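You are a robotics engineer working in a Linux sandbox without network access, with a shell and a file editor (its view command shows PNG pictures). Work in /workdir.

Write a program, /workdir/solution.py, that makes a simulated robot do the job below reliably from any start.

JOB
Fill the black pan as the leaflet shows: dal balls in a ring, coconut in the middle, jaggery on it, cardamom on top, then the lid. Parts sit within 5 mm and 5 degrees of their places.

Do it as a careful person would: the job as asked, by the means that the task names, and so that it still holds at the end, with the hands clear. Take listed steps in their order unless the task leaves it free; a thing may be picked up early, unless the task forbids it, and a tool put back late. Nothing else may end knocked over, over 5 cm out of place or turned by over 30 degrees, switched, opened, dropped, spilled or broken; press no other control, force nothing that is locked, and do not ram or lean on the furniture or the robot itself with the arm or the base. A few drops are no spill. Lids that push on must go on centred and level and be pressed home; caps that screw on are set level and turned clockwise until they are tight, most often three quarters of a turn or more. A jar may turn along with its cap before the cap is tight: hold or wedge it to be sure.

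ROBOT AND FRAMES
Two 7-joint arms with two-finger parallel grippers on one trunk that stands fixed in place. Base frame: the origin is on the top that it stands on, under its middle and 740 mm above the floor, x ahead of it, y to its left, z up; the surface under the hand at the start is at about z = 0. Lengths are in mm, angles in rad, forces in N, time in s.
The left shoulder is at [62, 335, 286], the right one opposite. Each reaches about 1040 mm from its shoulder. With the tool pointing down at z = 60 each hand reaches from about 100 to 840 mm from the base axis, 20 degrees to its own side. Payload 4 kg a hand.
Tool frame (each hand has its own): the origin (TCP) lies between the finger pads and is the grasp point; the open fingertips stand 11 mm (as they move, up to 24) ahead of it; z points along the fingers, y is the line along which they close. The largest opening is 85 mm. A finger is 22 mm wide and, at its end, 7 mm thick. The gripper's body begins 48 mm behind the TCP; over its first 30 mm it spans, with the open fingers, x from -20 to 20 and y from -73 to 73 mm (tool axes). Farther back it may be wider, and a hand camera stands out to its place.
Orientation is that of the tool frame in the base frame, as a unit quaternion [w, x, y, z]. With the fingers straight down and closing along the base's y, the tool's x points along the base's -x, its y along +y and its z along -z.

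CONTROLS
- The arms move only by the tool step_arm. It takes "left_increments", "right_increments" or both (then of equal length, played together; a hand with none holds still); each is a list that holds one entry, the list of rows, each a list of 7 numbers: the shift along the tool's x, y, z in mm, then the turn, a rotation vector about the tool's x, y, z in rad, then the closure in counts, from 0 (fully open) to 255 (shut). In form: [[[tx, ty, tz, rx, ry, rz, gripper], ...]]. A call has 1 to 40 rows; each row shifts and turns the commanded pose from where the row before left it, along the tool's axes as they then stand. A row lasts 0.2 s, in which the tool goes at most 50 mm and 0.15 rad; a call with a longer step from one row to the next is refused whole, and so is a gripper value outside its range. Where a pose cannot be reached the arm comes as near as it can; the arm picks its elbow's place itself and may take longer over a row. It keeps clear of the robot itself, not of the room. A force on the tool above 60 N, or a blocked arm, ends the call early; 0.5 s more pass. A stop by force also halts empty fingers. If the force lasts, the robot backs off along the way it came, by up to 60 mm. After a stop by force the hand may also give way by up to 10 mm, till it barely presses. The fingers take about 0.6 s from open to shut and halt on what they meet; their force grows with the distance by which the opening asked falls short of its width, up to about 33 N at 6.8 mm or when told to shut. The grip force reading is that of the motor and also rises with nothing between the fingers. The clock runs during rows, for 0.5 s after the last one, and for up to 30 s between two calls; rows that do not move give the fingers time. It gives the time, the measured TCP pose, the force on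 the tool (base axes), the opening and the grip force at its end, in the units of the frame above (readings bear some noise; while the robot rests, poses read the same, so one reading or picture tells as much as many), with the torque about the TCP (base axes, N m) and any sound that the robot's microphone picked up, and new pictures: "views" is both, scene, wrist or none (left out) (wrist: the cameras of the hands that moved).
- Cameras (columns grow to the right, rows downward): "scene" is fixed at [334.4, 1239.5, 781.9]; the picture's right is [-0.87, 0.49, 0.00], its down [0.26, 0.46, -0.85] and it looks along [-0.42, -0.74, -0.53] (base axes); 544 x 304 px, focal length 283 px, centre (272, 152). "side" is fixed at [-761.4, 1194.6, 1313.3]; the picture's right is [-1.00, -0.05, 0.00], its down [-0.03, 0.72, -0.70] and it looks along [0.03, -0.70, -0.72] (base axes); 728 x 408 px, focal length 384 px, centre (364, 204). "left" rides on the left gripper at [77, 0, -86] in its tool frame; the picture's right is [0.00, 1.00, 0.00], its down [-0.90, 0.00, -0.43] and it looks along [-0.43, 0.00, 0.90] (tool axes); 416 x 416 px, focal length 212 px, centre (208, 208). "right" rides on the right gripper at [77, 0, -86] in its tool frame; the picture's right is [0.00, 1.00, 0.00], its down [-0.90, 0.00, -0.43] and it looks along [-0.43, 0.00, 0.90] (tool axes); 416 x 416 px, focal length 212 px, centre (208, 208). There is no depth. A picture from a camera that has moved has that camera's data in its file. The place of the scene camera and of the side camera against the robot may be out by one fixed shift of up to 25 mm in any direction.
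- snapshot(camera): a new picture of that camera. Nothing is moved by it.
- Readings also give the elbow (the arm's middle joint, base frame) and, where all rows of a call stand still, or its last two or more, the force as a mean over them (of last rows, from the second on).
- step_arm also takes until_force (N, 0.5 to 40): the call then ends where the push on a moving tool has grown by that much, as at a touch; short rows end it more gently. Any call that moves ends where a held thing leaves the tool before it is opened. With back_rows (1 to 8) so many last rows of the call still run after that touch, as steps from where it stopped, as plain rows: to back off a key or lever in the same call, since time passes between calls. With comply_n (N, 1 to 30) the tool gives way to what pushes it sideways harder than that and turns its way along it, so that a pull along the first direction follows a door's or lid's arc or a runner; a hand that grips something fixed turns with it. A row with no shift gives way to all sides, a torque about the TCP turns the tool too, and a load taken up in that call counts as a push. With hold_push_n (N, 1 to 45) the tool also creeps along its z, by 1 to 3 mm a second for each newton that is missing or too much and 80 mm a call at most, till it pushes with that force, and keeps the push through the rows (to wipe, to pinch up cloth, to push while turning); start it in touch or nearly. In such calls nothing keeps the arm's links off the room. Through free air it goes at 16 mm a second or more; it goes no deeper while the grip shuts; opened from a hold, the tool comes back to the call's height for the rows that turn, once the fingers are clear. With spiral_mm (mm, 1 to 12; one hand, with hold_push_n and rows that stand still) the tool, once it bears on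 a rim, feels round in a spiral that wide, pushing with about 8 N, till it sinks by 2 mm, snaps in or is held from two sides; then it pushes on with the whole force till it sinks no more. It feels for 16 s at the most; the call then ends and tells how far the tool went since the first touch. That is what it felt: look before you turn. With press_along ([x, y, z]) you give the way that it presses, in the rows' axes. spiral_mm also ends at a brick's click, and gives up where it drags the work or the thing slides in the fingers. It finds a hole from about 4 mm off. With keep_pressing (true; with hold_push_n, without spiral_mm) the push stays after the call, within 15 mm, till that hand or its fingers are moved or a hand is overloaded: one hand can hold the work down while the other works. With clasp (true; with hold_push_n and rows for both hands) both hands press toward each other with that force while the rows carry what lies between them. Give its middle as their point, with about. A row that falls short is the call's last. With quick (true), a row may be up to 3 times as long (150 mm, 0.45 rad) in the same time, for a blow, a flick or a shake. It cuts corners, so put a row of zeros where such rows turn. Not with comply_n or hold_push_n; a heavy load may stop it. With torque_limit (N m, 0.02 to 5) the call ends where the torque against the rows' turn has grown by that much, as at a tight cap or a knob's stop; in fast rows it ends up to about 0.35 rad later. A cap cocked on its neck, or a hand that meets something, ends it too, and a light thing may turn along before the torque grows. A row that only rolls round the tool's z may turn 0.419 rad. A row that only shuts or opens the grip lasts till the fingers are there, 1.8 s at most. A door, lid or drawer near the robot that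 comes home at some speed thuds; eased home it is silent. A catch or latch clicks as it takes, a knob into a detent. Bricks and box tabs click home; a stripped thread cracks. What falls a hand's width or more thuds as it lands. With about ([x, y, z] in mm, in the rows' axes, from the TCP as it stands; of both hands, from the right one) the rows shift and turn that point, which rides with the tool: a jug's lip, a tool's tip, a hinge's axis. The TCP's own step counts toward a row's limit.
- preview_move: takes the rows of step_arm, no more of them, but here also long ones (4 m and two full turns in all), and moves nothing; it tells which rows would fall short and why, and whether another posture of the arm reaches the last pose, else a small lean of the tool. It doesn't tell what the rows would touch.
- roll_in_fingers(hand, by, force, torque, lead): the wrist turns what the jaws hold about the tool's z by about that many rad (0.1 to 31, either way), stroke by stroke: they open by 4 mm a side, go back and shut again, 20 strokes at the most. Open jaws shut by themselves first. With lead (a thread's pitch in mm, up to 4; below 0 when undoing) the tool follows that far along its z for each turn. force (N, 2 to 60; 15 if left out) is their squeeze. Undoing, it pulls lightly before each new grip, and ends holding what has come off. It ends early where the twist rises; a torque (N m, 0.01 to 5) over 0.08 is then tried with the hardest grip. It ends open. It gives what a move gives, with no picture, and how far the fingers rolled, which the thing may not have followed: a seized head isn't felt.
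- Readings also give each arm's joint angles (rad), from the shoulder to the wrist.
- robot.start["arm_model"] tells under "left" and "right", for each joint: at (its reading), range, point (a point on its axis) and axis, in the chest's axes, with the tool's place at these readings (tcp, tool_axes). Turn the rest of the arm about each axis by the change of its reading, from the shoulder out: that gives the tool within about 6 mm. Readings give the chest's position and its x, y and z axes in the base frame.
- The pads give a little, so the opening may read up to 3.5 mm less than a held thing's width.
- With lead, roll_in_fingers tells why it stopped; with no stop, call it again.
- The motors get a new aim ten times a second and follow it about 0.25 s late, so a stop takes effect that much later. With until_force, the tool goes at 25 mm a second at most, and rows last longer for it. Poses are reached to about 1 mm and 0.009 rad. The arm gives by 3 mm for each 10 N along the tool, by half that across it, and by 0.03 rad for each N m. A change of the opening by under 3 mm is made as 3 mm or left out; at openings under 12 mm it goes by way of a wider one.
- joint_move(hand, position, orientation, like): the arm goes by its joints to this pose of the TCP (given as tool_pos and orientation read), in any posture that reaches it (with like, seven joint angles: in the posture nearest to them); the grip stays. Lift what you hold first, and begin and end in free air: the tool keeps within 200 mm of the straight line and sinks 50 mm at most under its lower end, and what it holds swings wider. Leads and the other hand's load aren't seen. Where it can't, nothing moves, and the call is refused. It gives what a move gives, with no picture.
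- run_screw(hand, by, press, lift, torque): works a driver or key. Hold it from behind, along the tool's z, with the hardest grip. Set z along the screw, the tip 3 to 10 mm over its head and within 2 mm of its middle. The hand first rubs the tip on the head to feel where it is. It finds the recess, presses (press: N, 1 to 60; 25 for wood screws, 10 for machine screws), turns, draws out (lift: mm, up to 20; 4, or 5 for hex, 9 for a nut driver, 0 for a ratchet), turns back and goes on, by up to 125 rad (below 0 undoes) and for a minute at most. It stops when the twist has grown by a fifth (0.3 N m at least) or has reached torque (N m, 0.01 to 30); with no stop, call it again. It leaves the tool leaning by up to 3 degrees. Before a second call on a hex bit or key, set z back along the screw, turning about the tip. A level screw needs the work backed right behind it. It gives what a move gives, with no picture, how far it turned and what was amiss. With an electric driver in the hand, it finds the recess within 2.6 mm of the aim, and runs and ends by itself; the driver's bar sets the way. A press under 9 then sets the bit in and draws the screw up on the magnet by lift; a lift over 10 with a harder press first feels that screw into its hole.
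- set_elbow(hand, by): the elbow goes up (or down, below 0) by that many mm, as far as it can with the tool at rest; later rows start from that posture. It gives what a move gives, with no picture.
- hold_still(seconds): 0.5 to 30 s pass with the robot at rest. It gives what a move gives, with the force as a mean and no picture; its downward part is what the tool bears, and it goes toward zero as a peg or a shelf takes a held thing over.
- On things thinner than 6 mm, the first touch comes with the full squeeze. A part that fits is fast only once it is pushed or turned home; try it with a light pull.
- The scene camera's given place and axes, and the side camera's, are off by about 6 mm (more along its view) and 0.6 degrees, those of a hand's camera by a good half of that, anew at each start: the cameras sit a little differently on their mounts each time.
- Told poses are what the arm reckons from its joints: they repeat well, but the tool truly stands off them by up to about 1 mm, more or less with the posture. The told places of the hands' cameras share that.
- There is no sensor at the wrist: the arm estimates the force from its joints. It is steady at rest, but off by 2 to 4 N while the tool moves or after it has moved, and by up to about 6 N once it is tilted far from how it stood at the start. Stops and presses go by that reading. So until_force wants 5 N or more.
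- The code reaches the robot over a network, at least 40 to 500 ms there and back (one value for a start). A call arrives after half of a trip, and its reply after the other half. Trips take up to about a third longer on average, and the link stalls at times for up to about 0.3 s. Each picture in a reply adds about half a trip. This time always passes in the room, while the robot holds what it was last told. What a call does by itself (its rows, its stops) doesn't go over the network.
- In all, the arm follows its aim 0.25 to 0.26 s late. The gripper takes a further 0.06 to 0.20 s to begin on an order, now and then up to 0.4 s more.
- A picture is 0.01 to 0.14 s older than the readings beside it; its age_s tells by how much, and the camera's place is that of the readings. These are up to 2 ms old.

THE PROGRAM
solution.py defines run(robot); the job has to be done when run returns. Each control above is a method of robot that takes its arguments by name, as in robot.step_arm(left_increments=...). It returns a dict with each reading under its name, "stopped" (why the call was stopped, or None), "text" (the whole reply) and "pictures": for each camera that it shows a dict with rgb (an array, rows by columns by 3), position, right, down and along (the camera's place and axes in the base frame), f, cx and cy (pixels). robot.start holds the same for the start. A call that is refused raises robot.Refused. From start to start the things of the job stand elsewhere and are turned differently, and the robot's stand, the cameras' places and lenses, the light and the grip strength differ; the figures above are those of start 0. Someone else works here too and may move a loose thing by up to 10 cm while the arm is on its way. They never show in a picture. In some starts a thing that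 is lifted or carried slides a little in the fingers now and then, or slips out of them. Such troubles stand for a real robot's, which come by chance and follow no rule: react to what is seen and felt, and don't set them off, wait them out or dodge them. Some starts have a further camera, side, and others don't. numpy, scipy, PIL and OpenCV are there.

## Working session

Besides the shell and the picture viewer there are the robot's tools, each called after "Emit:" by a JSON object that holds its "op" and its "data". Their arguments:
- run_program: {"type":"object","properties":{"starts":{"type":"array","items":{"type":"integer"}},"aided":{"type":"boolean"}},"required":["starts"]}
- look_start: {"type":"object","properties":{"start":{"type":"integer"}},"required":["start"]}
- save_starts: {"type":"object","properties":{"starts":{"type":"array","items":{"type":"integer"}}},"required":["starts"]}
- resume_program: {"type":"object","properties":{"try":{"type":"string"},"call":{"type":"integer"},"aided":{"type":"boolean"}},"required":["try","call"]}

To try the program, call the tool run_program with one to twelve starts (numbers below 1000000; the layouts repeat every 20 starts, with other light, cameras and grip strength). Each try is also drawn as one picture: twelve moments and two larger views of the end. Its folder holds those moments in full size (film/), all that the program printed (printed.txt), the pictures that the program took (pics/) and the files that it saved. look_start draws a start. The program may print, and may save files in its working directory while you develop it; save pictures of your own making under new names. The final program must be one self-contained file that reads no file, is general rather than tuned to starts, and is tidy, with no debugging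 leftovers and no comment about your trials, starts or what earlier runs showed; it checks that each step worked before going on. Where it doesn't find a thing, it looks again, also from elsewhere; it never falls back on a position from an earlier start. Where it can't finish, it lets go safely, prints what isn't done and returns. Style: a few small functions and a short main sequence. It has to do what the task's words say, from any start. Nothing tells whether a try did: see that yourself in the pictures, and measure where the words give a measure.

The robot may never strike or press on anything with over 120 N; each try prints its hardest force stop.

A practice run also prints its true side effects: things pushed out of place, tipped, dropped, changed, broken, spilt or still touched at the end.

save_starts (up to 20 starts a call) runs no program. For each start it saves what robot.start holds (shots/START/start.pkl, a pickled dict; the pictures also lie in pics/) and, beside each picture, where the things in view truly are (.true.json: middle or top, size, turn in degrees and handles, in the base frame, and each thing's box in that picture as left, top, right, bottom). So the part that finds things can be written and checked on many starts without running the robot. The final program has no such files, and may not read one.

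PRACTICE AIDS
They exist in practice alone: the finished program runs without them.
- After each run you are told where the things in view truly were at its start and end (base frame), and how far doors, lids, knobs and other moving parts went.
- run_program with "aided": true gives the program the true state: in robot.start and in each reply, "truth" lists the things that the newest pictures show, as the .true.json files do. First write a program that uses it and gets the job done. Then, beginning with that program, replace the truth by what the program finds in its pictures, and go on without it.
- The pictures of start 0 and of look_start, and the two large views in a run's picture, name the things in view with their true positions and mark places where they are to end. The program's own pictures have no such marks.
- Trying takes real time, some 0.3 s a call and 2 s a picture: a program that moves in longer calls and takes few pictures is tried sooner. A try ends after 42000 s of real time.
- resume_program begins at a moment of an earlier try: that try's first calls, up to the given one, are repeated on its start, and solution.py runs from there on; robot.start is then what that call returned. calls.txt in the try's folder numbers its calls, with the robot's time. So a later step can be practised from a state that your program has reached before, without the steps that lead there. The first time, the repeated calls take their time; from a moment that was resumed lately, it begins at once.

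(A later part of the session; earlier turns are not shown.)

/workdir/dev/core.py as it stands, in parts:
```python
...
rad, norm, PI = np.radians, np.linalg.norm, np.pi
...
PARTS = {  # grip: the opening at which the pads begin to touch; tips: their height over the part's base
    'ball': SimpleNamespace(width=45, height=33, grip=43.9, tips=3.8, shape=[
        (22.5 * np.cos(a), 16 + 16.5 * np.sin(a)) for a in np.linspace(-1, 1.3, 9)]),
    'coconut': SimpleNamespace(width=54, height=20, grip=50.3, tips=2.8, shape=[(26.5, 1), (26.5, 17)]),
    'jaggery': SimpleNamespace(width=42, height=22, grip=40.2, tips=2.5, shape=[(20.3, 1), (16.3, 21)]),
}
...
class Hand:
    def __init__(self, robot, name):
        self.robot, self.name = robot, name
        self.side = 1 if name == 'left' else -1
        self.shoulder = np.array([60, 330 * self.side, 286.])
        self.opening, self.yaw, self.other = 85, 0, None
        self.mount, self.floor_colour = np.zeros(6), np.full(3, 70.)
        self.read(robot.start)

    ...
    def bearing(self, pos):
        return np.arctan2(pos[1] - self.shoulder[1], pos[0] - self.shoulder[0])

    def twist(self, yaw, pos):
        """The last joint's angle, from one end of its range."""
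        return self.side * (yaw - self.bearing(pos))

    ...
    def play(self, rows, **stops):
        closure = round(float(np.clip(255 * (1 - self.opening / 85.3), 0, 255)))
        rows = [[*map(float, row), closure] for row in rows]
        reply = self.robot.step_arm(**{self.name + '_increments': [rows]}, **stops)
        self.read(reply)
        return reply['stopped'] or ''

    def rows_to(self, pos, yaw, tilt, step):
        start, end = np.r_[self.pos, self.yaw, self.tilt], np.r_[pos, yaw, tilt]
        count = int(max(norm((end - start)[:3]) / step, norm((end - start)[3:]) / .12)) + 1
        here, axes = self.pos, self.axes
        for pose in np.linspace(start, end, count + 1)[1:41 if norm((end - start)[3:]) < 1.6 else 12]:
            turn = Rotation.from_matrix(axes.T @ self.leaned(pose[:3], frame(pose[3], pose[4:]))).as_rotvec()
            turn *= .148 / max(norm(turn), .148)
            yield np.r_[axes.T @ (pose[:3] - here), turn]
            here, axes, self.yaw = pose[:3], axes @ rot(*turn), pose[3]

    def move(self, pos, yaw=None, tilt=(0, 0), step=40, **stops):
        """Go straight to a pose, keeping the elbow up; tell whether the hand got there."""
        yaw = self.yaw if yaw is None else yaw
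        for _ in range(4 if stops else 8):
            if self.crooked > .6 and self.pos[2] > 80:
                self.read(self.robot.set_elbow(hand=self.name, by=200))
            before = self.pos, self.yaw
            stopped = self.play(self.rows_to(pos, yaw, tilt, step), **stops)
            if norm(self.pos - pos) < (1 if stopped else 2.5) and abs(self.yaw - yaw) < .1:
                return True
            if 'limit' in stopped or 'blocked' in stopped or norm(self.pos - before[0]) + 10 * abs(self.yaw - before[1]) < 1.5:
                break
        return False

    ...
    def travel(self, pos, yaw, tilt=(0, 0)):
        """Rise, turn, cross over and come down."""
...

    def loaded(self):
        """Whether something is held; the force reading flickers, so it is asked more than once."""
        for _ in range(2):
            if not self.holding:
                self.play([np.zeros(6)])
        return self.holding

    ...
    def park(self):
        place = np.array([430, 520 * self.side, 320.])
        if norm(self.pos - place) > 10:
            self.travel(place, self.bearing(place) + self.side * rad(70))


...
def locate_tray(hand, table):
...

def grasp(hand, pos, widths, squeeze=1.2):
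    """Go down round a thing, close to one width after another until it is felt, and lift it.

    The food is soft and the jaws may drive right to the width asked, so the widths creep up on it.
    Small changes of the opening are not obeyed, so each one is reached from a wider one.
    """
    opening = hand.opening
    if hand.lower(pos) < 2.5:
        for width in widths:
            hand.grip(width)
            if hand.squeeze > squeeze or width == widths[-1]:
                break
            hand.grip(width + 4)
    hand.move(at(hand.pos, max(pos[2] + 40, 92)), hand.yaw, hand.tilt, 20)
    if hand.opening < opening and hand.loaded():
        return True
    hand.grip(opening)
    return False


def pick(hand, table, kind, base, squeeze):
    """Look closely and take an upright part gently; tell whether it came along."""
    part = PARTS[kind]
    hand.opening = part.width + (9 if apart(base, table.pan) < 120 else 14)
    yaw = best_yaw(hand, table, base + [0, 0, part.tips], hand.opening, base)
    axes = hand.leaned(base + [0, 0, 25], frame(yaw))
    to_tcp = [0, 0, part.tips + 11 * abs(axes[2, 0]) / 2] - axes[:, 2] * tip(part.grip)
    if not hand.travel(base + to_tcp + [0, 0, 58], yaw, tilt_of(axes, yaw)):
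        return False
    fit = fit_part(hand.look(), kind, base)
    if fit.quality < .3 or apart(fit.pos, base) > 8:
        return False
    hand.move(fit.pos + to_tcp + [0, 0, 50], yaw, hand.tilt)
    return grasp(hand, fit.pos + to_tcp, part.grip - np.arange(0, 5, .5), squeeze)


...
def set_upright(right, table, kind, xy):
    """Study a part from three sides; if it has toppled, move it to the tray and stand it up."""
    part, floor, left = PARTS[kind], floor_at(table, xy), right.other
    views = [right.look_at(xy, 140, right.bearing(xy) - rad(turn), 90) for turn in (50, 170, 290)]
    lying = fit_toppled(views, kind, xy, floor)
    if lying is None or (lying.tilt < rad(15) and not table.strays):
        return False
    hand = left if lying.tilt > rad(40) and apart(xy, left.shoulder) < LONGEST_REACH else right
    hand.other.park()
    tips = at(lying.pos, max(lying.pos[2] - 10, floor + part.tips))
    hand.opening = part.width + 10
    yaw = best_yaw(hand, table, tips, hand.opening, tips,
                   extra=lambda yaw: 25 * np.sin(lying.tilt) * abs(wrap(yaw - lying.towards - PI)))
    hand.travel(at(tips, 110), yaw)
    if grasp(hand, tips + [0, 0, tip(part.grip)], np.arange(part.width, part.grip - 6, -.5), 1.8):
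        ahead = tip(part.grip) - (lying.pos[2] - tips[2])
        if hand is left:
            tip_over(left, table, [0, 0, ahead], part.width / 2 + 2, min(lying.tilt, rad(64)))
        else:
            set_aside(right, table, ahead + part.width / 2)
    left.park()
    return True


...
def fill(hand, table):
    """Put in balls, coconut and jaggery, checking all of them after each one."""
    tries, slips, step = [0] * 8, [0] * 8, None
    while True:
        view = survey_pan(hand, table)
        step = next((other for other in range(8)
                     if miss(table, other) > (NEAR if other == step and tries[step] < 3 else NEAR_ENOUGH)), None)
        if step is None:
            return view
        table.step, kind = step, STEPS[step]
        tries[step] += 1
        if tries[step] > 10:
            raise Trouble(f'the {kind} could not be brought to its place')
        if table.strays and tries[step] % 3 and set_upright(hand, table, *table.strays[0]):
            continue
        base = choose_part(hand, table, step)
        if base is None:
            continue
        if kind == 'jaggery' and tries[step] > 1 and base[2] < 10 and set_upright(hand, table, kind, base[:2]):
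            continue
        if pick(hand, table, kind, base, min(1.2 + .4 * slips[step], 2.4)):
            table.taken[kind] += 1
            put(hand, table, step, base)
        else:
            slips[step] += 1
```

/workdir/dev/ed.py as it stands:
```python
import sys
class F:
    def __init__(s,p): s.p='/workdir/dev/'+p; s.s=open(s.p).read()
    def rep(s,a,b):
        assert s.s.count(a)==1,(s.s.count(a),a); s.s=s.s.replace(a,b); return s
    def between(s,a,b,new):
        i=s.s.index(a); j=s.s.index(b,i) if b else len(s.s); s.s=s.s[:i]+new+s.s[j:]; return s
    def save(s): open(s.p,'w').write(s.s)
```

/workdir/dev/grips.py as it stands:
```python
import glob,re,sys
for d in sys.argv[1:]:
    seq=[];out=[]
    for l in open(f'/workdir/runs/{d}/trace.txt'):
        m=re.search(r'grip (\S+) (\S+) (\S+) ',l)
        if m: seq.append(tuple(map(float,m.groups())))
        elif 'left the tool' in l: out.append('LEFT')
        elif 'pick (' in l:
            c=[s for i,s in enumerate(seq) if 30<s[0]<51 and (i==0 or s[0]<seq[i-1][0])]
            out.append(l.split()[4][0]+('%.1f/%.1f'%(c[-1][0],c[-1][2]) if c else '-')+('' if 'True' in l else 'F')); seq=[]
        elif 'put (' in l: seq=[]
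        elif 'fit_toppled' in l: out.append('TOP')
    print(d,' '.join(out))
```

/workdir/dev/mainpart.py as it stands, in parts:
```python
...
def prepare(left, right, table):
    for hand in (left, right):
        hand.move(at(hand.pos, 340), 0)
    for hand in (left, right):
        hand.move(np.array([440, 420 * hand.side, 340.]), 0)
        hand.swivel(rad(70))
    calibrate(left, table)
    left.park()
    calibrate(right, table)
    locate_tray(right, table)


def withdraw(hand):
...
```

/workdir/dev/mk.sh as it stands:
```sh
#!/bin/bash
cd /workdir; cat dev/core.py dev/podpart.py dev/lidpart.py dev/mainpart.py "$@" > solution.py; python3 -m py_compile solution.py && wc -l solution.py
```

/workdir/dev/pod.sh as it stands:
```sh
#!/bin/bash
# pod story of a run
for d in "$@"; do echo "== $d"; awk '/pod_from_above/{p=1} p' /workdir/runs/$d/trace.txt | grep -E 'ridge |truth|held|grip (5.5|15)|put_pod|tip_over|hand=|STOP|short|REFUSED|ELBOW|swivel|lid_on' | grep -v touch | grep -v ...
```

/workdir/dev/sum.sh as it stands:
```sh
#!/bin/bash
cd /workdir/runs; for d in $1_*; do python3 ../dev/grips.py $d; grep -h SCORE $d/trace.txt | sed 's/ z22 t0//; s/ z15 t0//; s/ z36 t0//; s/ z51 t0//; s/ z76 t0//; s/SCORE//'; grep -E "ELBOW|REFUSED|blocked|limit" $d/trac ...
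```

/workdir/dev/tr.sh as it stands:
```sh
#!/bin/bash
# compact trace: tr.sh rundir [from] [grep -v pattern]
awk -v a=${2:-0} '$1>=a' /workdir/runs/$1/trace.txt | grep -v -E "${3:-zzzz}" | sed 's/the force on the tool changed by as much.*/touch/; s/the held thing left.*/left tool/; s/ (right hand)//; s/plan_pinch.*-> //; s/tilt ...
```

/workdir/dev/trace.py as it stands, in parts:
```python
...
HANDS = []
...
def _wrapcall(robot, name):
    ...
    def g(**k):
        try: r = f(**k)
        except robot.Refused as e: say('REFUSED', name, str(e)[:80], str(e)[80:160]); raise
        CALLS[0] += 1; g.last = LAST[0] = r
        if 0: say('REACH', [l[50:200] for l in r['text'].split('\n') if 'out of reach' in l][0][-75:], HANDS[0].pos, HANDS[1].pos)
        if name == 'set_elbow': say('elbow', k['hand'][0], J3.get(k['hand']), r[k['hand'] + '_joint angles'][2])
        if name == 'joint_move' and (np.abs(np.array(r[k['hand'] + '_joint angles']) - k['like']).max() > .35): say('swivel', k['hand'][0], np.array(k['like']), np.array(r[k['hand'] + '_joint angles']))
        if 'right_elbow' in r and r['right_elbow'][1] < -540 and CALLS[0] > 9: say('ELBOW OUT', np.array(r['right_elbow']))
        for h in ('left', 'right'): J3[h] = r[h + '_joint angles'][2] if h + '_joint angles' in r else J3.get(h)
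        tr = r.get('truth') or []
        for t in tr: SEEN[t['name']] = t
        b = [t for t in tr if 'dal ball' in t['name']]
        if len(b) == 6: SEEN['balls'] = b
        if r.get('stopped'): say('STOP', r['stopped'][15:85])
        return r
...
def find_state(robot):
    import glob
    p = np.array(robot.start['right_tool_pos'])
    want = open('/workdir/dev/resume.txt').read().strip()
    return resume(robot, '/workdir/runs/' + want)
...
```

Emit:
{"op": "run_program", "data": {"starts": [1,3,7,17], "aided": true}}

```text
start 1: the program ran to its end; ended at 669 s after 324 calls; force stops 0; side effects: none; picture: runs/034_start1/film.png
truly, at the start (base frame, mm): black puran pan middle [405.0, 175.0, 25.0], turned -90.0 degrees; dal ball middle [283.0, -60.0, 21.0], turned 90.0 degrees; dal ball middle [283.0, -135.0, 21.0], turned 140.0 degrees; dal ball middle [358.0, -60.0, 21.0], turned -170.0 degrees; dal ball middle [358.0, -135.0, 21.0], turned -120.0 degrees; dal ball middle [433.0, -60.0, 21.0], turned -70.0 degrees; dal ball middle [433.0, -135.0, 21.0], turned -20.0 degrees; coconut cake middle [423.0, -235.0, 14.0], turned 90.0 degrees; jaggery block middle [336.0, -212.0, 15.0], turned 90.0 degrees; large cardamom middle [475.0, -248.0, 16.0], turned 98.0 degrees; glass lid middle [359.0, 431.0, 34.0], turned -90.0 degrees; ingredient tray middle [358.0, -160.0, 9.0], turned -90.0 degrees; puran leaflet middle [645.0, 11.0, 133.0], turned -90.0 degrees; orange t-shirt middle [377.0, -468.0, 36.0], its own corners (two of the hem, then the upper outer ends) [[373.0, -389.0, 5.0], [381.0, -461.0, 5.0], [279.0, -517.0, 5.0], [454.0, -413.0, 5.0]], the middle of its top edge [355.0, -552.0, 9.0], 21% lying open; washing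 basket middle [368.0, -465.0, 40.0], turned -180.0 degrees
truly, at the end (base frame, mm): black puran pan middle [405.0, 175.0, 25.0], turned -90.0 degrees; dal ball middle [430.0, 176.0, 22.0], turned 124.0 degrees; dal ball middle [310.0, 105.0, 22.0], turned -160.0 degrees; dal ball middle [370.0, 209.0, 22.0], turned 148.0 degrees; dal ball middle [370.0, 71.0, 22.0], turned -171.0 degrees; dal ball middle [310.0, 174.0, 22.0], turned -102.0 degrees; dal ball middle [429.0, 105.0, 22.0], turned -17.0 degrees; coconut cake middle [369.0, 141.0, 15.0], turned 81.0 degrees; jaggery block middle [369.0, 140.0, 36.0], turned 125.0 degrees; glass lid middle [370.0, 139.0, 76.0], turned -90.0 degrees; orange t-shirt middle [377.0, -468.0, 36.0], its own corners (two of the hem, then the upper outer ends) [[373.0, -389.0, 5.0], [381.0, -461.0, 5.0], [279.0, -517.0, 5.0], [454.0, -413.0, 5.0]], the middle of its top edge [355.0, -552.0, 9.0], 21% lying open; washing basket middle [368.0, -465.0, 40.0], turned -180.0 degrees; red napkin middle [393.0, 679.0, 15.0], its own corners [[360.0, 650.0, 1.0], [303.0, 709.0, 7.0], [362.0, 740.0, 3.0], [485.0, 583.0, 1.0]], 33% lying open

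start 3: the program ran to its end; ended at 536 s after 320 calls; force stops 0; side effects: none; picture: runs/034_start3/film.png
truly, at the start (base frame, mm): black puran pan middle [403.0, 67.0, 25.0], turned -92.0 degrees; dal ball middle [280.0, -162.0, 21.0], turned 90.0 degrees; dal ball middle [280.0, -237.0, 21.0], turned 140.0 degrees; dal ball middle [355.0, -162.0, 21.0], turned -170.0 degrees; dal ball middle [355.0, -237.0, 21.0], turned -120.0 degrees; dal ball middle [430.0, -161.0, 21.0], turned -70.0 degrees; dal ball middle [430.0, -236.0, 21.0], turned -20.0 degrees; coconut cake middle [421.0, -336.0, 14.0], turned 90.0 degrees; jaggery block middle [334.0, -314.0, 15.0], turned 90.0 degrees; large cardamom middle [318.0, -393.0, 8.0], turned -108.0 degrees; glass lid middle [366.0, 323.0, 34.0], turned -92.0 degrees; ingredient tray middle [356.0, -262.0, 9.0], turned -90.0 degrees; puran leaflet middle [637.0, -105.0, 133.0], turned -92.0 degrees; orange t-shirt middle [378.0, -568.0, 36.0], its own corners (two of the hem, then the upper outer ends) [[373.0, -489.0, 5.0], [381.0, -561.0, 5.0], [279.0, -617.0, 5.0], [454.0, -513.0, 5.0]], the middle of its top edge [355.0, -652.0, 9.0], 21% lying open; washing basket middle [368.0, -565.0, 40.0], turned -180.0 degrees
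truly, at the end (base frame, mm): black puran pan middle [403.0, 67.0, 25.0], turned -92.0 degrees; dal ball middle [307.0, 69.0, 22.0], turned 51.0 degrees; dal ball middle [426.0, -2.0, 22.0], turned 140.0 degrees; dal ball middle [369.0, 104.0, 22.0], turned 146.0 degrees; dal ball middle [365.0, -36.0, 22.0], turned -163.0 degrees; dal ball middle [427.0, 65.0, 22.0], turned -47.0 degrees; dal ball middle [305.0, -1.0, 22.0], turned 39.0 degrees; coconut cake middle [366.0, 33.0, 15.0], turned 131.0 degrees; jaggery block middle [365.0, 35.0, 36.0], turned 138.0 degrees; glass lid middle [368.0, 32.0, 76.0], turned -92.0 degrees; orange t-shirt middle [378.0, -568.0, 36.0], its own corners (two of the hem, then the upper outer ends) [[373.0, -489.0, 5.0], [381.0, -561.0, 5.0], [279.0, -617.0, 5.0], [454.0, -513.0, 5.0]], the middle of its top edge [355.0, -652.0, 9.0], 21% lying open; washing basket middle [368.0, -565.0, 40.0], turned -180.0 degrees; red napkin middle [393.0, 579.0, 15.0], its own corners [[360.0, 550.0, 1.0], [303.0, 609.0, 7.0], [362.0, 640.0, 3.0], [485.0, 483.0, 1.0]], 33% lying open; ingredient tray middle [356.0, -262.0, 9.0], turned -89.0 degrees

start 7: the program ran to its end; ended at 848 s after 500 calls; force stops 0; side effects: none; picture: runs/034_start7/film.png
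truly, at the start (base frame, mm): black puran pan middle [403.0, 100.0, 25.0], turned -89.0 degrees; dal ball middle [283.0, -160.0, 21.0], turned 90.0 degrees; dal ball middle [283.0, -235.0, 21.0], turned 140.0 degrees; dal ball middle [358.0, -160.0, 21.0], turned -170.0 degrees; dal ball middle [358.0, -235.0, 21.0], turned -120.0 degrees; dal ball middle [433.0, -160.0, 21.0], turned -70.0 degrees; dal ball middle [433.0, -235.0, 21.0], turned -20.0 degrees; coconut cake middle [423.0, -335.0, 14.0], turned 90.0 degrees; jaggery block middle [336.0, -312.0, 15.0], turned 90.0 degrees; large cardamom middle [304.0, -389.0, 8.0], turned 127.0 degrees; glass lid middle [354.0, 355.0, 34.0], turned -89.0 degrees; ingredient tray middle [358.0, -260.0, 9.0], turned -90.0 degrees; puran leaflet middle [645.0, -61.0, 133.0], turned -89.0 degrees; orange t-shirt middle [378.0, -568.0, 36.0], its own corners (two of the hem, then the upper outer ends) [[373.0, -489.0, 5.0], [381.0, -561.0, 5.0], [279.0, -617.0, 5.0], [454.0, -513.0, 5.0]], the middle of its top edge [355.0, -652.0, 9.0], 21% lying open; washing basket middle [368.0, -565.0, 40.0], turned -180.0 degrees
truly, at the end (base frame, mm): black puran pan middle [403.0, 100.0, 25.0], turned -89.0 degrees; dal ball middle [427.0, 100.0, 22.0], turned 112.0 degrees; dal ball middle [309.0, 28.0, 22.0], turned -159.0 degrees; dal ball middle [369.0, 134.0, 22.0], turned 156.0 degrees; dal ball middle [370.0, -3.0, 22.0], turned -161.0 degrees; dal ball middle [309.0, 99.0, 22.0], turned -94.0 degrees; dal ball middle [429.0, 34.0, 22.0], turned -21.0 degrees; coconut cake middle [369.0, 66.0, 15.0], turned 132.0 degrees; jaggery block middle [368.0, 64.0, 36.0], turned 139.0 degrees; glass lid middle [369.0,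 66.0, 76.0], turned -87.0 degrees; orange t-shirt middle [378.0, -568.0, 36.0], its own corners (two of the hem, then the upper outer ends) [[373.0, -489.0, 5.0], [381.0, -561.0, 5.0], [279.0, -617.0, 5.0], [454.0, -513.0, 5.0]], the middle of its top edge [355.0, -652.0, 9.0], 21% lying open; washing basket middle [368.0, -565.0, 40.0], turned -180.0 degrees; red napkin middle [393.0, 579.0, 15.0], its own corners [[360.0, 550.0, 1.0], [303.0, 609.0, 7.0], [362.0, 640.0, 3.0], [485.0, 483.0, 1.0]], 33% lying open; ingredient tray middle [357.0, -263.0, 9.0], turned -90.0 degrees

start 17: the program ran to its end; ended at 620 s after 372 calls; force stops 0; side effects: none; picture: runs/034_start17/film.png
truly, at the start (base frame, mm): black puran pan middle [402.0, 123.0, 25.0], turned -93.0 degrees; dal ball middle [283.0, -110.0, 21.0], turned 90.0 degrees; dal ball middle [283.0, -185.0, 21.0], turned 140.0 degrees; dal ball middle [358.0, -110.0, 21.0], turned -170.0 degrees; dal ball middle [358.0, -185.0, 21.0], turned -120.0 degrees; dal ball middle [433.0, -110.0, 21.0], turned -70.0 degrees; dal ball middle [433.0, -185.0, 21.0], turned -20.0 degrees; coconut cake middle [423.0, -285.0, 14.0], turned 90.0 degrees; jaggery block middle [336.0, -262.0, 15.0], turned 90.0 degrees; glass lid middle [371.0, 380.0, 34.0], turned -93.0 degrees; puran leaflet middle [633.0, -54.0, 133.0], turned -93.0 degrees; ingredient tray middle [358.0, -210.0, 9.0], turned -90.0 degrees; orange t-shirt middle [378.0, -518.0, 36.0], its own corners (two of the hem, then the upper outer ends) [[373.0, -439.0, 5.0], [381.0, -511.0, 5.0], [279.0, -567.0, 5.0], [454.0, -463.0, 5.0]], the middle of its top edge [355.0, -602.0, 9.0], 21% lying open; washing basket middle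 [368.0, -515.0, 40.0], turned -180.0 degrees
truly, at the end (base frame, mm): black puran pan middle [402.0, 123.0, 25.0], turned -93.0 degrees; dal ball middle [306.0, 129.0, 22.0], turned 67.0 degrees; dal ball middle [424.0, 54.0, 22.0], turned 143.0 degrees; dal ball middle [369.0, 159.0, 22.0], turned 141.0 degrees; dal ball middle [363.0, 22.0, 22.0], turned -167.0 degrees; dal ball middle [427.0, 122.0, 22.0], turned -39.0 degrees; dal ball middle [305.0, 58.0, 22.0], turned 36.0 degrees; coconut cake middle [366.0, 91.0, 15.0], turned 140.0 degrees; jaggery block middle [365.0, 92.0, 36.0], turned 130.0 degrees; glass lid middle [366.0, 89.0, 76.0], turned -93.0 degrees; orange t-shirt middle [378.0, -518.0, 36.0], its own corners (two of the hem, then the upper outer ends) [[373.0, -439.0, 5.0], [381.0, -511.0, 5.0], [279.0, -567.0, 5.0], [454.0, -463.0, 5.0]], the middle of its top edge [355.0, -602.0, 9.0], 21% lying open; washing basket middle [368.0, -515.0, 40.0], turned -180.0 degrees; red napkin middle [393.0, 629.0, 15.0], its own corners [[360.0, 600.0, 1.0], [303.0, 659.0, 7.0], [362.0, 690.0, 3.0], [485.0, 533.0, 1.0]], 33% lying open; ingredient tray middle [358.0, -210.0, 9.0], turned -90.0 degrees
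```

```bash
cd /workdir && dev/sum.sh 034; dev/pod.sh 034_start7 034_start17 | cut -c1-260; cp solution.py dev/keep_034.py
```

```text
034_start1 b43.4/1.6 b43.4/2.6 b43.9/1.5 b43.4/2.1 b42.9/5.7 b42.9/2.0 c50.3/2.0 j39.2/2.7
 balls 1.5 0.0 0.6 0.6 0.0 0.9 | coc 1.4 | jag 1.0 | car 1.4 y0 | lid 1.0 y0
034_start17 b42.4/1.3 b43.4/1.8 b43.4/1.6 b43.4/1.5 b42.9/1.5 LEFT b42.9/2.6 LEFT c50.3/1.5F c50.3/1.8 LEFT c50.3/1.8 j39.2/2.3
 balls 0.9 0.3 2.0 1.4 1.7 1.9 | coc 1.4 | jag 2.1 | car 1.4 y0 | lid 1.2 y0
323   ELBOW OUT [ 250.9 -542.   595.1]
324   ELBOW OUT [ 252.1 -545.1  592.1]
325   ELBOW OUT [ 252.1 -545.1  592.1]
034_start3 b42.4/2.3 b42.4/2.2 LEFT b43.4/2.3 b42.9/1.4 b43.9/1.5 b42.9/1.3 LEFT c50.3/1.6 j38.7/1.8
 balls 1.0 1.8 1.5 2.0 0.7 1.5 | coc 0.8 | jag 2.5 | car 1.3 y0 | lid 1.7 y0
034_start7 b43.4/1.3 LEFT b42.9/9.2F LEFT LEFT b42.9/7.5F b41.9/2.9 b43.4/1.5 b42.9/1.4 b43.9/1.4 b42.9/2.0 LEFT c50.3/6.6F LEFT c49.8/2.7F c49.3/2.3 j38.7/1.6 LEFT
 balls 0.8 1.7 1.4 1.0 1.6 3.1 | coc 1.7 | jag 0.7 | car 1.5 y0 | lid 1.7 y2
== 034_start7
truth ([304, -389, 8], 127, 0)|plan R [ 311.7 -384.2 3.4] op17 F c16|short R [ 311.7 -384.2 27.4] [ 0. -0.3 7.7] {'until_force': 6}
truth ([304, -389, 8], 127, 0)|plan R [ 304.4 -386.3 3.4] op28 F c22|grip 15 19.50 10.00|swivel r [-0.2 0.2 0. 2.4 0. 0.6 1. ] [-0.2 0.2 0. 2.4 -0. 0.6 1.5]|STOP hand): the held thing left the tool; the commanded pose is now the mea
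truth ([306, -369, 8], 144, 114)|plan R [ 314. -374.4 3.4] op29 F c11|grip 15 19.50 12.50
truth ([401, -145, 8], 88, 114)|plan R [ 401.5 -144.8 3.4] op17 T c0|grip 5.50 9.50 13.50|held ([420, -216, 137], -92, 89)|ridge 0.35 0.16 49.16 8.00
truth ([397, -152, 8], 170, 114)|grip 15 19.50 12.20|tip_over
truth ([399, -341, 8], 117, 0)|plan R [ 400.5 -340.4 3.4] op17 T c0|grip 5.50 8.50 7.20|held ([418, -220, 135], -180, 43)|ridge -0.00 -0.00 51.24 8.50|grip 15 15.20 0.00|put_pod (R T) -> True
truth ([370, 65, 51], -89, 0)|short L [369.2 66.7 109.5] [ 0.3 -0.4 4.8] {'until_force': 6}|lid_on_pan (L T) -> <pos=[369.8 65.4 42.5] grown=-0.59 quality=0.76>|
== 034_start17
truth ([273, -250, 8], -100, 0)|plan L [ 274.5 -249.6 3.4] op17 T c3|grip 5.50 8.40 15.30
truth ([398, -102, 8], -22, 0)|plan R [ 399.6 -101.8 3.4] op17 T c0|grip 5.50 8.40 14.40|ELBOW OUT [ 250.9 -542. 595.1]|ELBOW OUT [ 252.1 -545.1 592.1]|ELBOW OUT [ 252.1 -545.1 592.1]|ELBOW OUT [ 252.1 -545.1 592.1]|ELBOW OUT [ 252.1 -545.1 592.1]|ELBOW OUT [ 
truth ([366, 91, 51], 87, 0)|lid_on_pan (L T) -> <pos=[365.8 90. 42.5] grown=-0.53 quality=0.67>|
```

```bash
cd /workdir && for d in 034_start7 034_start17 034_start3; do echo == $d; dev/tr.sh $d 0 'elbow|choose' | awk '/pod_from/{exit} {print}' | sed -E 's/(grip [0-9.]+ [0-9.]+ [0-9.]+) \[.* ([0-9.]+) ?\].*/\1 z\2/; s/pick \(R T (.).*-> /pick\1 /; s/put \(R T (.).*/put\1/; s/pan \[.*off/off/; s/ 99\. ?//g' | grep -B4 -A3 -E "left tool|left the" | sed -E 's/^[0-9]+ //; s/STOP/ST/' | cut -c1-70 | tr '\n' '|' | sed 's/|--|/\n/g'; echo; done; dev/tr.sh 034_start17 316 | head -12
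```

```text
== 034_start7
grip 47.90 47.50 0.00 z29.2|grip 43.40 44.50 1.20 z29.4|grip 47.40 47.20 0.10 z29.3|grip 42.90 43.50 9.20 z29.6|ST 3: left tool|grip 59 59.20 0.10 z91.|pickb False|off [ 0.2 69.199.68.899. ]|grip 43.90 44.50 0.90 z29.3|grip 47.90 47.20 0.10 z29.2|grip 43.40 44.50 1.20 z29.3|grip 47.40 47.20 0.00 z29.3|ST 1: left tool|grip 42.90 43.50 7.50 z29.7|ST 3: left tool|grip 59 59.20 0.10 z91.8|pickb False|off [ 0.1 69.199.69.99. ]
grip 51 50.50 0.10 z31.1|put5|off [ 0.2 2.1 1.4 2.9 1.4 2.99. ]|grip 50.30 50.50 6.60 z28.6|ST 3: left tool|grip 68 68.00 0.10 z92.5|pickc False|off [ 0.2 2. 1.4 2.9 1.3 2.99. ]|grip 50.30 51.20 1.60 z26.9|grip 54.30 54.00 0.10 z26.8|grip 49.80 50.50 2.70 z27.2|ST 4: left tool|grip 68 68.50 0.10 z92.1|pickc False|off [ 0.3 2. 1.4 2.8 1.3 2.99. ]|
== 034_start17
grip 43.90 44.00 0.20 z29.4|grip 47.90 48.00 0.10 z29.4|grip 43.40 44.40 0.20 z29.4|grip 47.40 47.20 0.10 z29.3|ST 1: left tool|grip 42.90 43.60 2.60 z30.|pickb True|grip 51 51.20 0.00 z31.9|put5|off [ 0.9 0.9 1.1 2.1 2.1 1.399. ]|grip 50.30 51.20 1.50 z27.1|ST 4: left tool|grip 68 68.00 0.10 z91.8|pickc False|off [ 0.7 0.9 1.1 2. 2.1 1.499. ]|grip 50.30 50.80 1.80 z28.2|pickc True|ST 2: left tool|grip 60 60.00 0.00 z92.3|put6|off [ 1. 0.8 1.3 1.8 1.9 1.399. ]|
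== 034_start3
put1|off [ 1.4 1.9 70.599. 67.699. ]|grip 43.90 44.40 0.90 z30.5|grip 47.90 48.00 0.00 z30.4|ST 1: left tool|grip 43.40 44.00 2.30 z30.7|pickb True|grip 51 51.20 0.10 z30.9
pickb True|grip 51 51.20 0.00 z30.|put5|off [ 1.5 1.9 0.7 2.1 1.5 0.899. ]|ST 1: left tool|grip 50.30 50.40 1.60 z27.8|pickc True|grip 60 60.40 0.00 z28.9|
320 grip 5.50 8.40 14.40 [ 400. -102.2 28.9] -111 j3 -0.05
323 ELBOW OUT [ 250.9 -542. 595.1]
324 ELBOW OUT [ 252.1 -545.1 592.1]
325 ELBOW OUT [ 252.1 -545.1 592.1]
326 elbow l -0.81 -0.36
326 ELBOW OUT [ 252.1 -545.1 592.1]
327 ELBOW OUT [ 252.1 -545.1 592.1]
328 ELBOW OUT [ 252. -544.8 593. ]
329 ELBOW OUT [ 252. -544.8 593. ]
330 held ([418.0, -166.0, 135.0], 1.0, 44)
331 ELBOW OUT [ 251.9 -545. 592. ]
332 ELBOW OUT [ 251.9 -545. 592. ]
```

```bash
cd /workdir && cat > /tmp/e5.py <<'EOF'
import sys; sys.path.insert(0,'/workdir/dev')
from ed import F
f=F('core.py')
f.rep("grip=43.9","grip=44").rep("grip=50.3","grip=50.7").rep("grip=40.2","grip=40.1")
f.rep("def grasp(hand, pos, widths, squeeze=1.2):","def grasp(hand, pos, widths, squeeze=2.2):")
f.rep("            if hand.squeeze > squeeze or width == widths[-1]:\n","            if hand.grips_with(squeeze) or width == widths[-1]:\n")
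f.rep("    def loaded(self):",'''    def grips_with(self, squeeze):
        """Whether the grip has this force, and keeps most of it for a moment."""
        if self.squeeze < squeeze:
            return False
        self.play([np.zeros(6)] * 4)
        return self.squeeze > .8 * squeeze

    def loaded(self):''')
f.rep("part.grip - np.arange(0, 5, .5), squeeze)","part.grip - np.arange(0, 5, 1 / 3), squeeze)")
f.rep("-.5), 1.8):","-.5)):")
f.rep("min(1.2 + .4 * slips[step], 2.4))","min(2.2 + .3 * slips[step], 3.1))")
f.rep("""        count = int(max(norm((end - start)[:3]) / step, norm((end - start)[3:]) / .12)) + 1
""","""        count = int(max(norm((end - start)[:3]) / step, norm((end - start)[3:]) / .12)) + 1
        strain = norm(np.r_[self.twist(yaw, pos) - self.twist(self.yaw, self.pos), tilt - self.tilt])
        at_once = min(40, int(np.ceil(count * .55 / max(strain, .55))))
""")
f.rep("[1:41 if norm((end - start)[3:]) < 1.6 else 12]","[1:at_once + 1]")
f.rep("    def rows_to(self, pos, yaw, tilt, step):\n",'    def rows_to(self, pos, yaw, tilt, step):\n        """Rows towards a pose; they stop short after some turning of the wrist, which swings the elbow."""\n')
f.rep("range(4 if stops else 8)","range(4 if stops else 14)")
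f.rep("if self.crooked > .6 and","if self.crooked > .35 and")
f.rep("""        place = np.array([430, 520 * self.side, 320.])
        if norm(self.pos - place) > 10:
            self.travel(place, self.bearing(place) + self.side * rad(70))""","""        if norm(self.pos - self.home) > 10:
            self.travel(self.home, self.bearing(self.home) + self.side * rad(70))""")
f.rep("        self.opening, self.yaw, self.other","        self.home = np.array([430, 520 if name == 'left' else -440, 320.])\n        self.opening, self.yaw, self.other")
f.save()
F('mainpart.py').rep("    locate_tray(right, table)\n","    locate_tray(right, table)\n    right.home[1] = table.tray.pos[1] - 280\n").save()
F('trace.py').rep("r['right_elbow'][1] < -540","r['right_elbow'][1] < HANDS[1].home[1] - 45").save()
EOF
python3 /tmp/e5.py && dev/mk.sh dev/trace.py
```

```text
1165 solution.py
```

Emit:
{"op": "run_program", "data": {"starts": [7,17,14,19], "aided": true}}

```text
start 7: the program ran to its end; ended at 918 s after 581 calls; force stops 0; side effects: none; picture: runs/035_start7/film.png
truly, at the start (base frame, mm): black puran pan middle [403.0, 100.0, 25.0], turned -89.0 degrees; dal ball middle [283.0, -160.0, 21.0], turned 90.0 degrees; dal ball middle [283.0, -235.0, 21.0], turned 140.0 degrees; dal ball middle [358.0, -160.0, 21.0], turned -170.0 degrees; dal ball middle [358.0, -235.0, 21.0], turned -120.0 degrees; dal ball middle [433.0, -160.0, 21.0], turned -70.0 degrees; dal ball middle [433.0, -235.0, 21.0], turned -20.0 degrees; coconut cake middle [423.0, -335.0, 14.0], turned 90.0 degrees; jaggery block middle [336.0, -312.0, 15.0], turned 90.0 degrees; large cardamom middle [304.0, -389.0, 8.0], turned 127.0 degrees; glass lid middle [354.0,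 355.0, 34.0], turned -89.0 degrees; ingredient tray middle [358.0, -260.0, 9.0], turned -90.0 degrees; puran leaflet middle [645.0, -61.0, 133.0], turned -89.0 degrees; orange t-shirt middle [378.0, -568.0, 36.0], its own corners (two of the hem, then the upper outer ends) [[373.0, -489.0, 5.0], [381.0, -561.0, 5.0], [279.0, -617.0, 5.0], [454.0, -513.0, 5.0]], the middle of its top edge [355.0, -652.0, 9.0], 21% lying open; washing basket middle [368.0, -565.0, 40.0], turned -180.0 degrees
truly, at the end (base frame, mm): black puran pan middle [403.0, 100.0, 25.0], turned -89.0 degrees; dal ball middle [427.0, 99.0, 22.0], turned 112.0 degrees; dal ball middle [310.0, 29.0, 22.0], turned -158.0 degrees; dal ball middle [368.0, 135.0, 22.0], turned 147.0 degrees; dal ball middle [371.0, -2.0, 22.0], turned -164.0 degrees; dal ball middle [307.0, 99.0, 22.0], turned -94.0 degrees; dal ball middle [428.0, 31.0, 22.0], turned -21.0 degrees; coconut cake middle [369.0, 65.0, 15.0], turned 72.0 degrees; jaggery block middle [367.0, 67.0, 36.0], turned 139.0 degrees; glass lid middle [368.0, 64.0, 76.0], turned -89.0 degrees; orange t-shirt middle [378.0, -568.0, 36.0], its own corners (two of the hem, then the upper outer ends) [[373.0, -489.0, 5.0], [381.0, -561.0, 5.0], [279.0, -617.0, 5.0], [454.0, -513.0, 5.0]], the middle of its top edge [355.0, -652.0, 9.0], 21% lying open; washing basket middle [368.0, -565.0, 40.0], turned -180.0 degrees; red napkin middle [393.0, 579.0, 15.0], its own corners [[360.0, 550.0, 1.0], [303.0, 609.0, 7.0], [362.0, 640.0, 3.0], [485.0, 483.0, 1.0]], 33% lying open; ingredient tray middle [357.0, -259.0, 9.0], turned -90.0 degrees

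start 17: the program ran to its end; ended at 722 s after 463 calls; force stops 0; side effects: none; picture: runs/035_start17/film.png
truly, at the start (base frame, mm): black puran pan middle [402.0, 123.0, 25.0], turned -93.0 degrees; dal ball middle [283.0, -110.0, 21.0], turned 90.0 degrees; dal ball middle [283.0, -185.0, 21.0], turned 140.0 degrees; dal ball middle [358.0, -110.0, 21.0], turned -170.0 degrees; dal ball middle [358.0, -185.0, 21.0], turned -120.0 degrees; dal ball middle [433.0, -110.0, 21.0], turned -70.0 degrees; dal ball middle [433.0, -185.0, 21.0], turned -20.0 degrees; coconut cake middle [423.0, -285.0, 14.0], turned 90.0 degrees; jaggery block middle [336.0, -262.0, 15.0], turned 90.0 degrees; glass lid middle [371.0, 380.0, 34.0], turned -93.0 degrees; puran leaflet middle [633.0, -54.0, 133.0], turned -93.0 degrees; ingredient tray middle [358.0, -210.0, 9.0], turned -90.0 degrees; orange t-shirt middle [378.0, -518.0, 36.0], its own corners (two of the hem, then the upper outer ends) [[373.0, -439.0, 5.0], [381.0, -511.0, 5.0], [279.0, -567.0, 5.0], [454.0, -463.0, 5.0]], the middle of its top edge [355.0, -602.0, 9.0], 21% lying open; washing basket middle [368.0, -515.0, 40.0], turned -180.0 degrees
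truly, at the end (base frame, mm): black puran pan middle [402.0, 123.0, 25.0], turned -93.0 degrees; dal ball middle [370.0, 161.0, 22.0], turned 3.0 degrees; dal ball middle [305.0, 58.0, 22.0], turned -156.0 degrees; dal ball middle [308.0, 127.0, 22.0], turned -144.0 degrees; dal ball middle [364.0, 21.0, 22.0], turned -167.0 degrees; dal ball middle [426.0, 121.0, 22.0], turned -38.0 degrees; dal ball middle [423.0, 54.0, 22.0], turned -18.0 degrees; coconut cake middle [366.0, 92.0, 15.0], turned 123.0 degrees; jaggery block middle [366.0, 90.0, 36.0], turned 129.0 degrees; glass lid middle [364.0, 90.0, 76.0], turned -93.0 degrees; orange t-shirt middle [378.0, -518.0, 36.0], its own corners (two of the hem, then the upper outer ends) [[373.0, -439.0, 5.0], [381.0, -511.0, 5.0], [279.0, -567.0, 5.0], [454.0, -463.0, 5.0]], the middle of its top edge [355.0, -602.0, 9.0], 21% lying open; washing basket middle [368.0, -515.0, 40.0], turned -180.0 degrees; red napkin middle [393.0, 629.0, 15.0], its own corners [[360.0, 600.0, 1.0], [303.0, 659.0, 7.0], [362.0, 690.0, 3.0], [485.0, 533.0, 1.0]], 33% lying open; ingredient tray middle [358.0, -213.0, 9.0], turned -90.0 degrees

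start 14: the program ran to its end; ended at 1175 s after 648 calls; force stops 0; side effects: none; picture: runs/035_start14/film.png
truly, at the start (base frame, mm): black puran pan middle [410.0, 65.0, 25.0], turned -90.0 degrees; dal ball middle [283.0, -160.0, 21.0], turned 90.0 degrees; dal ball middle [283.0, -235.0, 21.0], turned 140.0 degrees; dal ball middle [358.0, -160.0, 21.0], turned -170.0 degrees; dal ball middle [358.0, -235.0, 21.0], turned -120.0 degrees; dal ball middle [433.0, -160.0, 21.0], turned -70.0 degrees; dal ball middle [433.0, -235.0, 21.0], turned -20.0 degrees; coconut cake middle [423.0, -335.0, 14.0], turned 90.0 degrees; jaggery block middle [336.0, -312.0, 15.0], turned 90.0 degrees; large cardamom middle [335.0, -422.0, 4.0], turned 112.0 degrees; glass lid middle [365.0, 320.0, 34.0], turned -90.0 degrees; ingredient tray middle [358.0, -260.0, 9.0], turned -90.0 degrees; puran leaflet middle [651.0, -99.0, 133.0], turned -90.0 degrees; orange t-shirt middle [378.0, -568.0, 36.0], its own corners (two of the hem, then the upper outer ends) [[373.0, -489.0, 5.0], [381.0, -561.0, 5.0], [279.0, -617.0, 5.0], [454.0, -513.0, 5.0]], the middle of its top edge [355.0, -652.0, 9.0], 21% lying open; washing basket middle [368.0, -565.0, 40.0], turned -180.0 degrees
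truly, at the end (base frame, mm): black puran pan middle [324.0, 92.0, 25.0], turned -89.0 degrees; dal ball middle [348.0, 91.0, 22.0], turned 118.0 degrees; dal ball middle [230.0, 20.0, 22.0], turned -160.0 degrees; dal ball middle [229.0, 90.0, 22.0], turned -142.0 degrees; dal ball middle [292.0, -14.0, 22.0], turned -167.0 degrees; dal ball middle [288.0, 125.0, 22.0], turned -161.0 degrees; dal ball middle [351.0, 23.0, 22.0], turned -24.0 degrees; coconut cake middle [289.0, 57.0, 15.0], turned 139.0 degrees; jaggery block middle [288.0, 57.0, 36.0], turned -179.0 degrees; glass lid middle [288.0, 56.0, 76.0], turned -89.0 degrees; orange t-shirt middle [378.0, -568.0, 36.0], its own corners (two of the hem, then the upper outer ends) [[373.0, -489.0, 5.0], [381.0, -561.0, 5.0], [279.0, -617.0, 5.0], [454.0, -513.0, 5.0]], the middle of its top edge [355.0, -652.0, 9.0], 21% lying open; washing basket middle [368.0, -565.0, 40.0], turned -180.0 degrees; red napkin middle [393.0, 579.0, 15.0], its own corners [[360.0, 550.0, 1.0], [303.0, 609.0, 7.0], [362.0, 640.0, 3.0], [485.0, 483.0, 1.0]], 33% lying open; ingredient tray middle [358.0, -260.0, 9.0], turned -90.0 degrees

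start 19: the program ran to its end; ended at 560 s after 369 calls; force stops 0; side effects: none; picture: runs/035_start19/film.png
truly, at the start (base frame, mm): black puran pan middle [403.0, 85.0, 25.0], turned -90.0 degrees; dal ball middle [278.0, -155.0, 21.0], turned 92.0 degrees; dal ball middle [281.0, -230.0, 21.0], turned 142.0 degrees; dal ball middle [353.0, -152.0, 21.0], turned -168.0 degrees; dal ball middle [356.0, -227.0, 21.0], turned -118.0 degrees; dal ball middle [428.0, -149.0, 21.0], turned -68.0 degrees; dal ball middle [430.0, -224.0, 21.0], turned -18.0 degrees; coconut cake middle [424.0, -325.0, 14.0], turned 92.0 degrees; jaggery block middle [337.0, -305.0, 15.0], turned 92.0 degrees; large cardamom middle [452.0, -374.0, 8.0], turned -176.0 degrees; glass lid middle [358.0, 340.0, 34.0], turned -90.0 degrees; puran leaflet middle [643.0, -80.0, 133.0], turned -90.0 degrees; ingredient tray middle [357.0, -252.0, 9.0], turned -88.0 degrees; orange t-shirt middle [378.0, -568.0, 36.0], its own corners (two of the hem, then the upper outer ends) [[373.0, -489.0, 5.0], [381.0, -561.0, 5.0], [279.0, -617.0, 5.0], [454.0, -513.0, 5.0]], the middle of its top edge [355.0, -652.0, 9.0], 21% lying open; washing basket middle [368.0, -565.0, 40.0], turned -180.0 degrees
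truly, at the end (base frame, mm): black puran pan middle [403.0, 85.0, 25.0], turned -90.0 degrees; dal ball middle [307.0, 87.0, 22.0], turned 62.0 degrees; dal ball middle [428.0, 16.0, 22.0], turned 140.0 degrees; dal ball middle [370.0, 121.0, 22.0], turned 147.0 degrees; dal ball middle [368.0, -17.0, 22.0], turned -162.0 degrees; dal ball middle [428.0, 85.0, 22.0], turned -46.0 degrees; dal ball middle [307.0, 17.0, 22.0], turned 40.0 degrees; coconut cake middle [368.0, 53.0, 15.0], turned 11.0 degrees; jaggery block middle [367.0, 51.0, 36.0], turned 138.0 degrees; glass lid middle [370.0, 52.0, 76.0], turned -90.0 degrees; orange t-shirt middle [378.0, -568.0, 36.0], its own corners (two of the hem, then the upper outer ends) [[373.0, -489.0, 5.0], [381.0, -561.0, 5.0], [279.0, -617.0, 5.0], [454.0, -513.0, 5.0]], the middle of its top edge [355.0, -652.0, 9.0], 21% lying open; washing basket middle [368.0, -565.0, 40.0], turned -180.0 degrees; red napkin middle [393.0, 579.0, 15.0], its own corners [[360.0, 550.0, 1.0], [303.0, 609.0, 7.0], [362.0, 640.0, 3.0], [485.0, 483.0, 1.0]], 33% lying open; ingredient tray middle [357.0, -252.0, 9.0], turned -88.0 degrees
```

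```bash
cd /workdir && dev/sum.sh 035; dev/pod.sh 035_start7 035_start14 035_start19| cut -c1-230; cp solution.py dev/keep_035.py
```

```text
035_start14 LEFT b42.0/2.2 LEFT b42.0/21.0 b42.7/2.3 b42.0/2.3 b42.3/2.5 b42.0/2.4 LEFT c49.4/2.2 LEFT j37.1/2.4 LEFT TOP TOP j37.4/2.5
 balls 1.2 0.6 0.3 1.0 1.8 1.0 | coc 0.9 | jag 1.7 | car 0.7 y0 | lid 1.7 y0
035_start17 b42.0/2.7 LEFT b42.0/3.4 b42.0/3.2 b42.0/2.7 b42.0/2.5 b-F b42.0/2.9 LEFT LEFT c49.0/3.1F LEFT c49.7/6.9 j38.4/3.6
 balls 0.7 2.5 0.8 1.4 2.4 1.7 | coc 2.3 | jag 0.8 | car 1.4 y0 | lid 1.2 y0
035_start19 b42.7/2.5 b42.7/2.4 b42.3/2.8 b42.3/3.0 b42.7/3.1 b42.3/2.4 LEFT LEFT c50.0/9.9 j38.8/2.6
 balls 0.6 2.8 2.8 1.9 2.0 0.6 | coc 3.0 | jag 1.4 | car 1.4 y0 | lid 2.8 y0
035_start7 LEFT b42.3/7.2 b41.7/2.9 b42.3/2.2 b41.7/2.5 b42.7/2.5 b42.3/2.2 LEFT LEFT LEFT LEFT c49.0/3.2F c49.0/2.8 LEFT TOP TOP LEFT c49.0/3.2 LEFT LEFT j37.8/7.2
 balls 1.2 1.7 1.7 0.5 2.9 1.0 | coc 0.7 | jag 3.1 | car 1.7 y-1 | lid 0.7 y0
== 035_start7
truth ([304, -389, 8], 127, 0)|plan R [ 310.1 -386.6 3.4] op17 F c16|short R [ 310.1 -386.6 27.4] [ 0.8 -0. 2.8] {'until_force': 6}
truth ([303, -388, 8], 127, 0)|plan R [ 303.2 -385.8 3.4] op28 F c22|grip 15 19.50 10.20
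truth ([400, -154, 8], 105, 0)|plan R [ 401.2 -154.3 3.4] op17 T c0|grip 5.50 8.50 15.50|held ([418, -215, 137], 0, 43)|ridge 0.01 -0.00 51.68 8.50|grip 15 14.50 0.10|put_pod (R T) -> True
truth ([368, 66, 51], 90, 0)|lid_on_pan (L T) -> <pos=[368.8 64.4 42.5] grown=-0.70 quality=0.74>|
== 035_start14
truth None
truth ([335, -422, 4], 112, 114)|plan R [ 335.6 -425.7 -0.8] op27 F c15|grip 15 15.20 0.10|grip 5.50 8.40 7.40
truth None
truth ([401, -151, 8], 179, 114)|plan R [ 401.8 -152.3 3.4] op17 T c0|grip 5.50 8.40 14.40|held ([419, -217, 137], 87, 88)|ridge 0.32 0.16 57.56 8.00
truth ([395, -154, 8], -10, 114)|grip 15 19.60 15.60|tip_over
truth ([396, -344, 8], -57, 0)
truth ([396, -344, 8], -57, 0)|plan R [ 396.8 -345.4 3.4] op17 T c0|grip 5.50 8.40 8.90|held ([418, -217, 137], -1, 43)|ridge -0.00 -0.02 64.20 8.40|grip 15 14.80 0.00|put_pod (R T) -> True
truth ([285, 56, 51], 92, 0)|short L [286.3 56.7 109.5] [ 0.2 0.5 10.3] {'until_force': 6}|lid_on_pan (L T) -> <pos=[277.9 64.6 42.5] grown=2.52 quality=0.53>|short L [294.1 53.4 109.5] [ 0.1 -0.3 3.7] {'until_force': 6}|lid_on_pa
== 035_start19
truth ([452, -374, 8], -176, 0)|plan R [ 455. -374.8 3.4] op17 T c0|grip 5.50 8.10 26.00|held ([416, -204, 137], 180, 43)|ridge 0.00 -0.01 51.76 8.10|grip 15 14.70 0.10|put_pod (R T) -> True
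truth ([367, 51, 51], -90, 0)|lid_on_pan (L T) -> <pos=[370.6 52.2 42.5] grown=-0.39 quality=0.76>|
```

```bash
cd /workdir && cat > dev/story.py <<'EOF'
import re,sys
kind=sys.argv[1]
for d in sys.argv[2:]:
    seq=[];last=99;on=False
    for l in open(f'/workdir/runs/{d}/trace.txt'):
        m=re.search(r'grip (\S+) (\S+) (\S+) \[.* (\S+) ?\]',l)
        if m:
            a=float(m[1])
            if a<last and not on: seq.append('%.1f:%.1f/%.1f'%(a,float(m[2]),float(m[3]))); z=m[4]
            last=a
        elif 'left the tool' in l: seq.append('L'+(re.findall(r'row (\d+)|STOP (\d+)',l) or [('','')])[0][1])
        elif 'pick (' in l:
            if kind in l: print(d,l.split()[0],'z',z,' '.join(seq[-7:]),l.split()[-1],end=' ' if 'True' in l else '\n'); on='True' in l
            seq=[];last=99
        elif 'put (' in l:
            if on: print('carry',*seq)
            seq=[];on=False;last=99
        elif 'fit_toppled' in l and kind in l: print('  ',l.strip()[:130])
EOF
python3 dev/story.py coconut 035_start{7,17,14,19}; python3 dev/story.py jaggery 035_start{7,14}; python3 dev/story.py ball 035_start14 | head -2
```

```text
035_start7 283 z 28.3 L1 50.4:50.8/0.8 50.0:50.8/2.1 49.7:50.5/2.2 49.4:50.5/1.4 49.0:49.5/3.2 L4 False
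035_start7 311 z 29.1 50.7:51.2/1.4 50.4:50.8/1.6 50.0:50.8/1.9 49.7:50.5/1.5 49.4:50.0/2.2 49.0:50.0/2.8 True carry L11
   335   fit_toppled (coconut [376.  -8.] 4.90) -> None
   348  fit_toppled (coconut [372. -38.] 4.90) -> <pos=[383.1 -29.7  51.4] tilt=0.74 towards=-0.02>
035_start7 416 z 27.9 50.5:52.0/3.2 50.7:51.5/1.4 50.4:51.2/2.0 50.0:50.8/1.1 49.7:50.5/1.2 49.4:50.8/1.9 49.0:50.0/3.2 True carry
035_start17 301 z 28.1 50.4:51.2/1.0 50.0:50.8/2.2 49.7:50.4/1.5 49.4:50.4/2.0 49.0:49.6/3.1 L4 L4 False
035_start17 322 z 28. 50.7:50.8/1.8 50.4:51.6/1.3 50.0:51.2/2.0 49.7:49.6/6.9 L2 True carry
035_start14 296 z 28. 50.7:50.4/1.9 50.4:50.4/1.0 50.0:50.0/1.5 49.7:50.4/1.5 49.4:50.4/2.2 L3 True carry
035_start19 260 z 28.2 L1 50.7:51.3/0.7 50.4:50.4/1.3 50.0:49.7/9.9 L2 True carry
035_start7 455 z 28.1 L1 39.1:40.0/0.5 38.8:39.5/0.7 38.4:39.2/1.2 38.1:39.2/1.9 37.8:38.8/7.2 L4 True carry
035_start14 337 z 28.4 39.1:38.8/0.1 38.8:38.8/0.0 38.4:38.8/0.2 38.1:38.4/1.5 37.8:38.0/1.9 37.4:38.0/2.9 37.1:38.0/2.4 True carry L8
   360  fit_toppled (jaggery [304.  -79.2] 0.00) -> <pos=[304.2 -82.2  16.3] tilt=0.30 towards=1.41>
   406  fit_toppled (jaggery [ 399.5 -153. ] 4.20) -> <pos=[ 399.2 -154.2   16.5] tilt=0.10 towards=-1.23>
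035_start14 431 z 28.6 39.4:39.6/0.2 39.1:39.6/0.1 38.8:38.8/1.0 38.4:39.2/0.6 38.1:38.8/1.3 37.8:38.4/1.4 37.4:38.4/2.5 True carry
035_start14 102 z 29.7 43.7:44.4/1.1 43.3:42.0/19.4 L1 43.0:44.0/0.7 42.7:43.6/1.3 42.3:43.2/1.8 42.0:43.2/2.2 True carry
035_start14 135 z 28.9 43.7:44.4/0.5 43.3:44.4/0.9 43.0:44.0/1.4 42.7:44.0/2.0 42.3:44.0/1.9 42.0:41.6/21.0 L1 True carry
```

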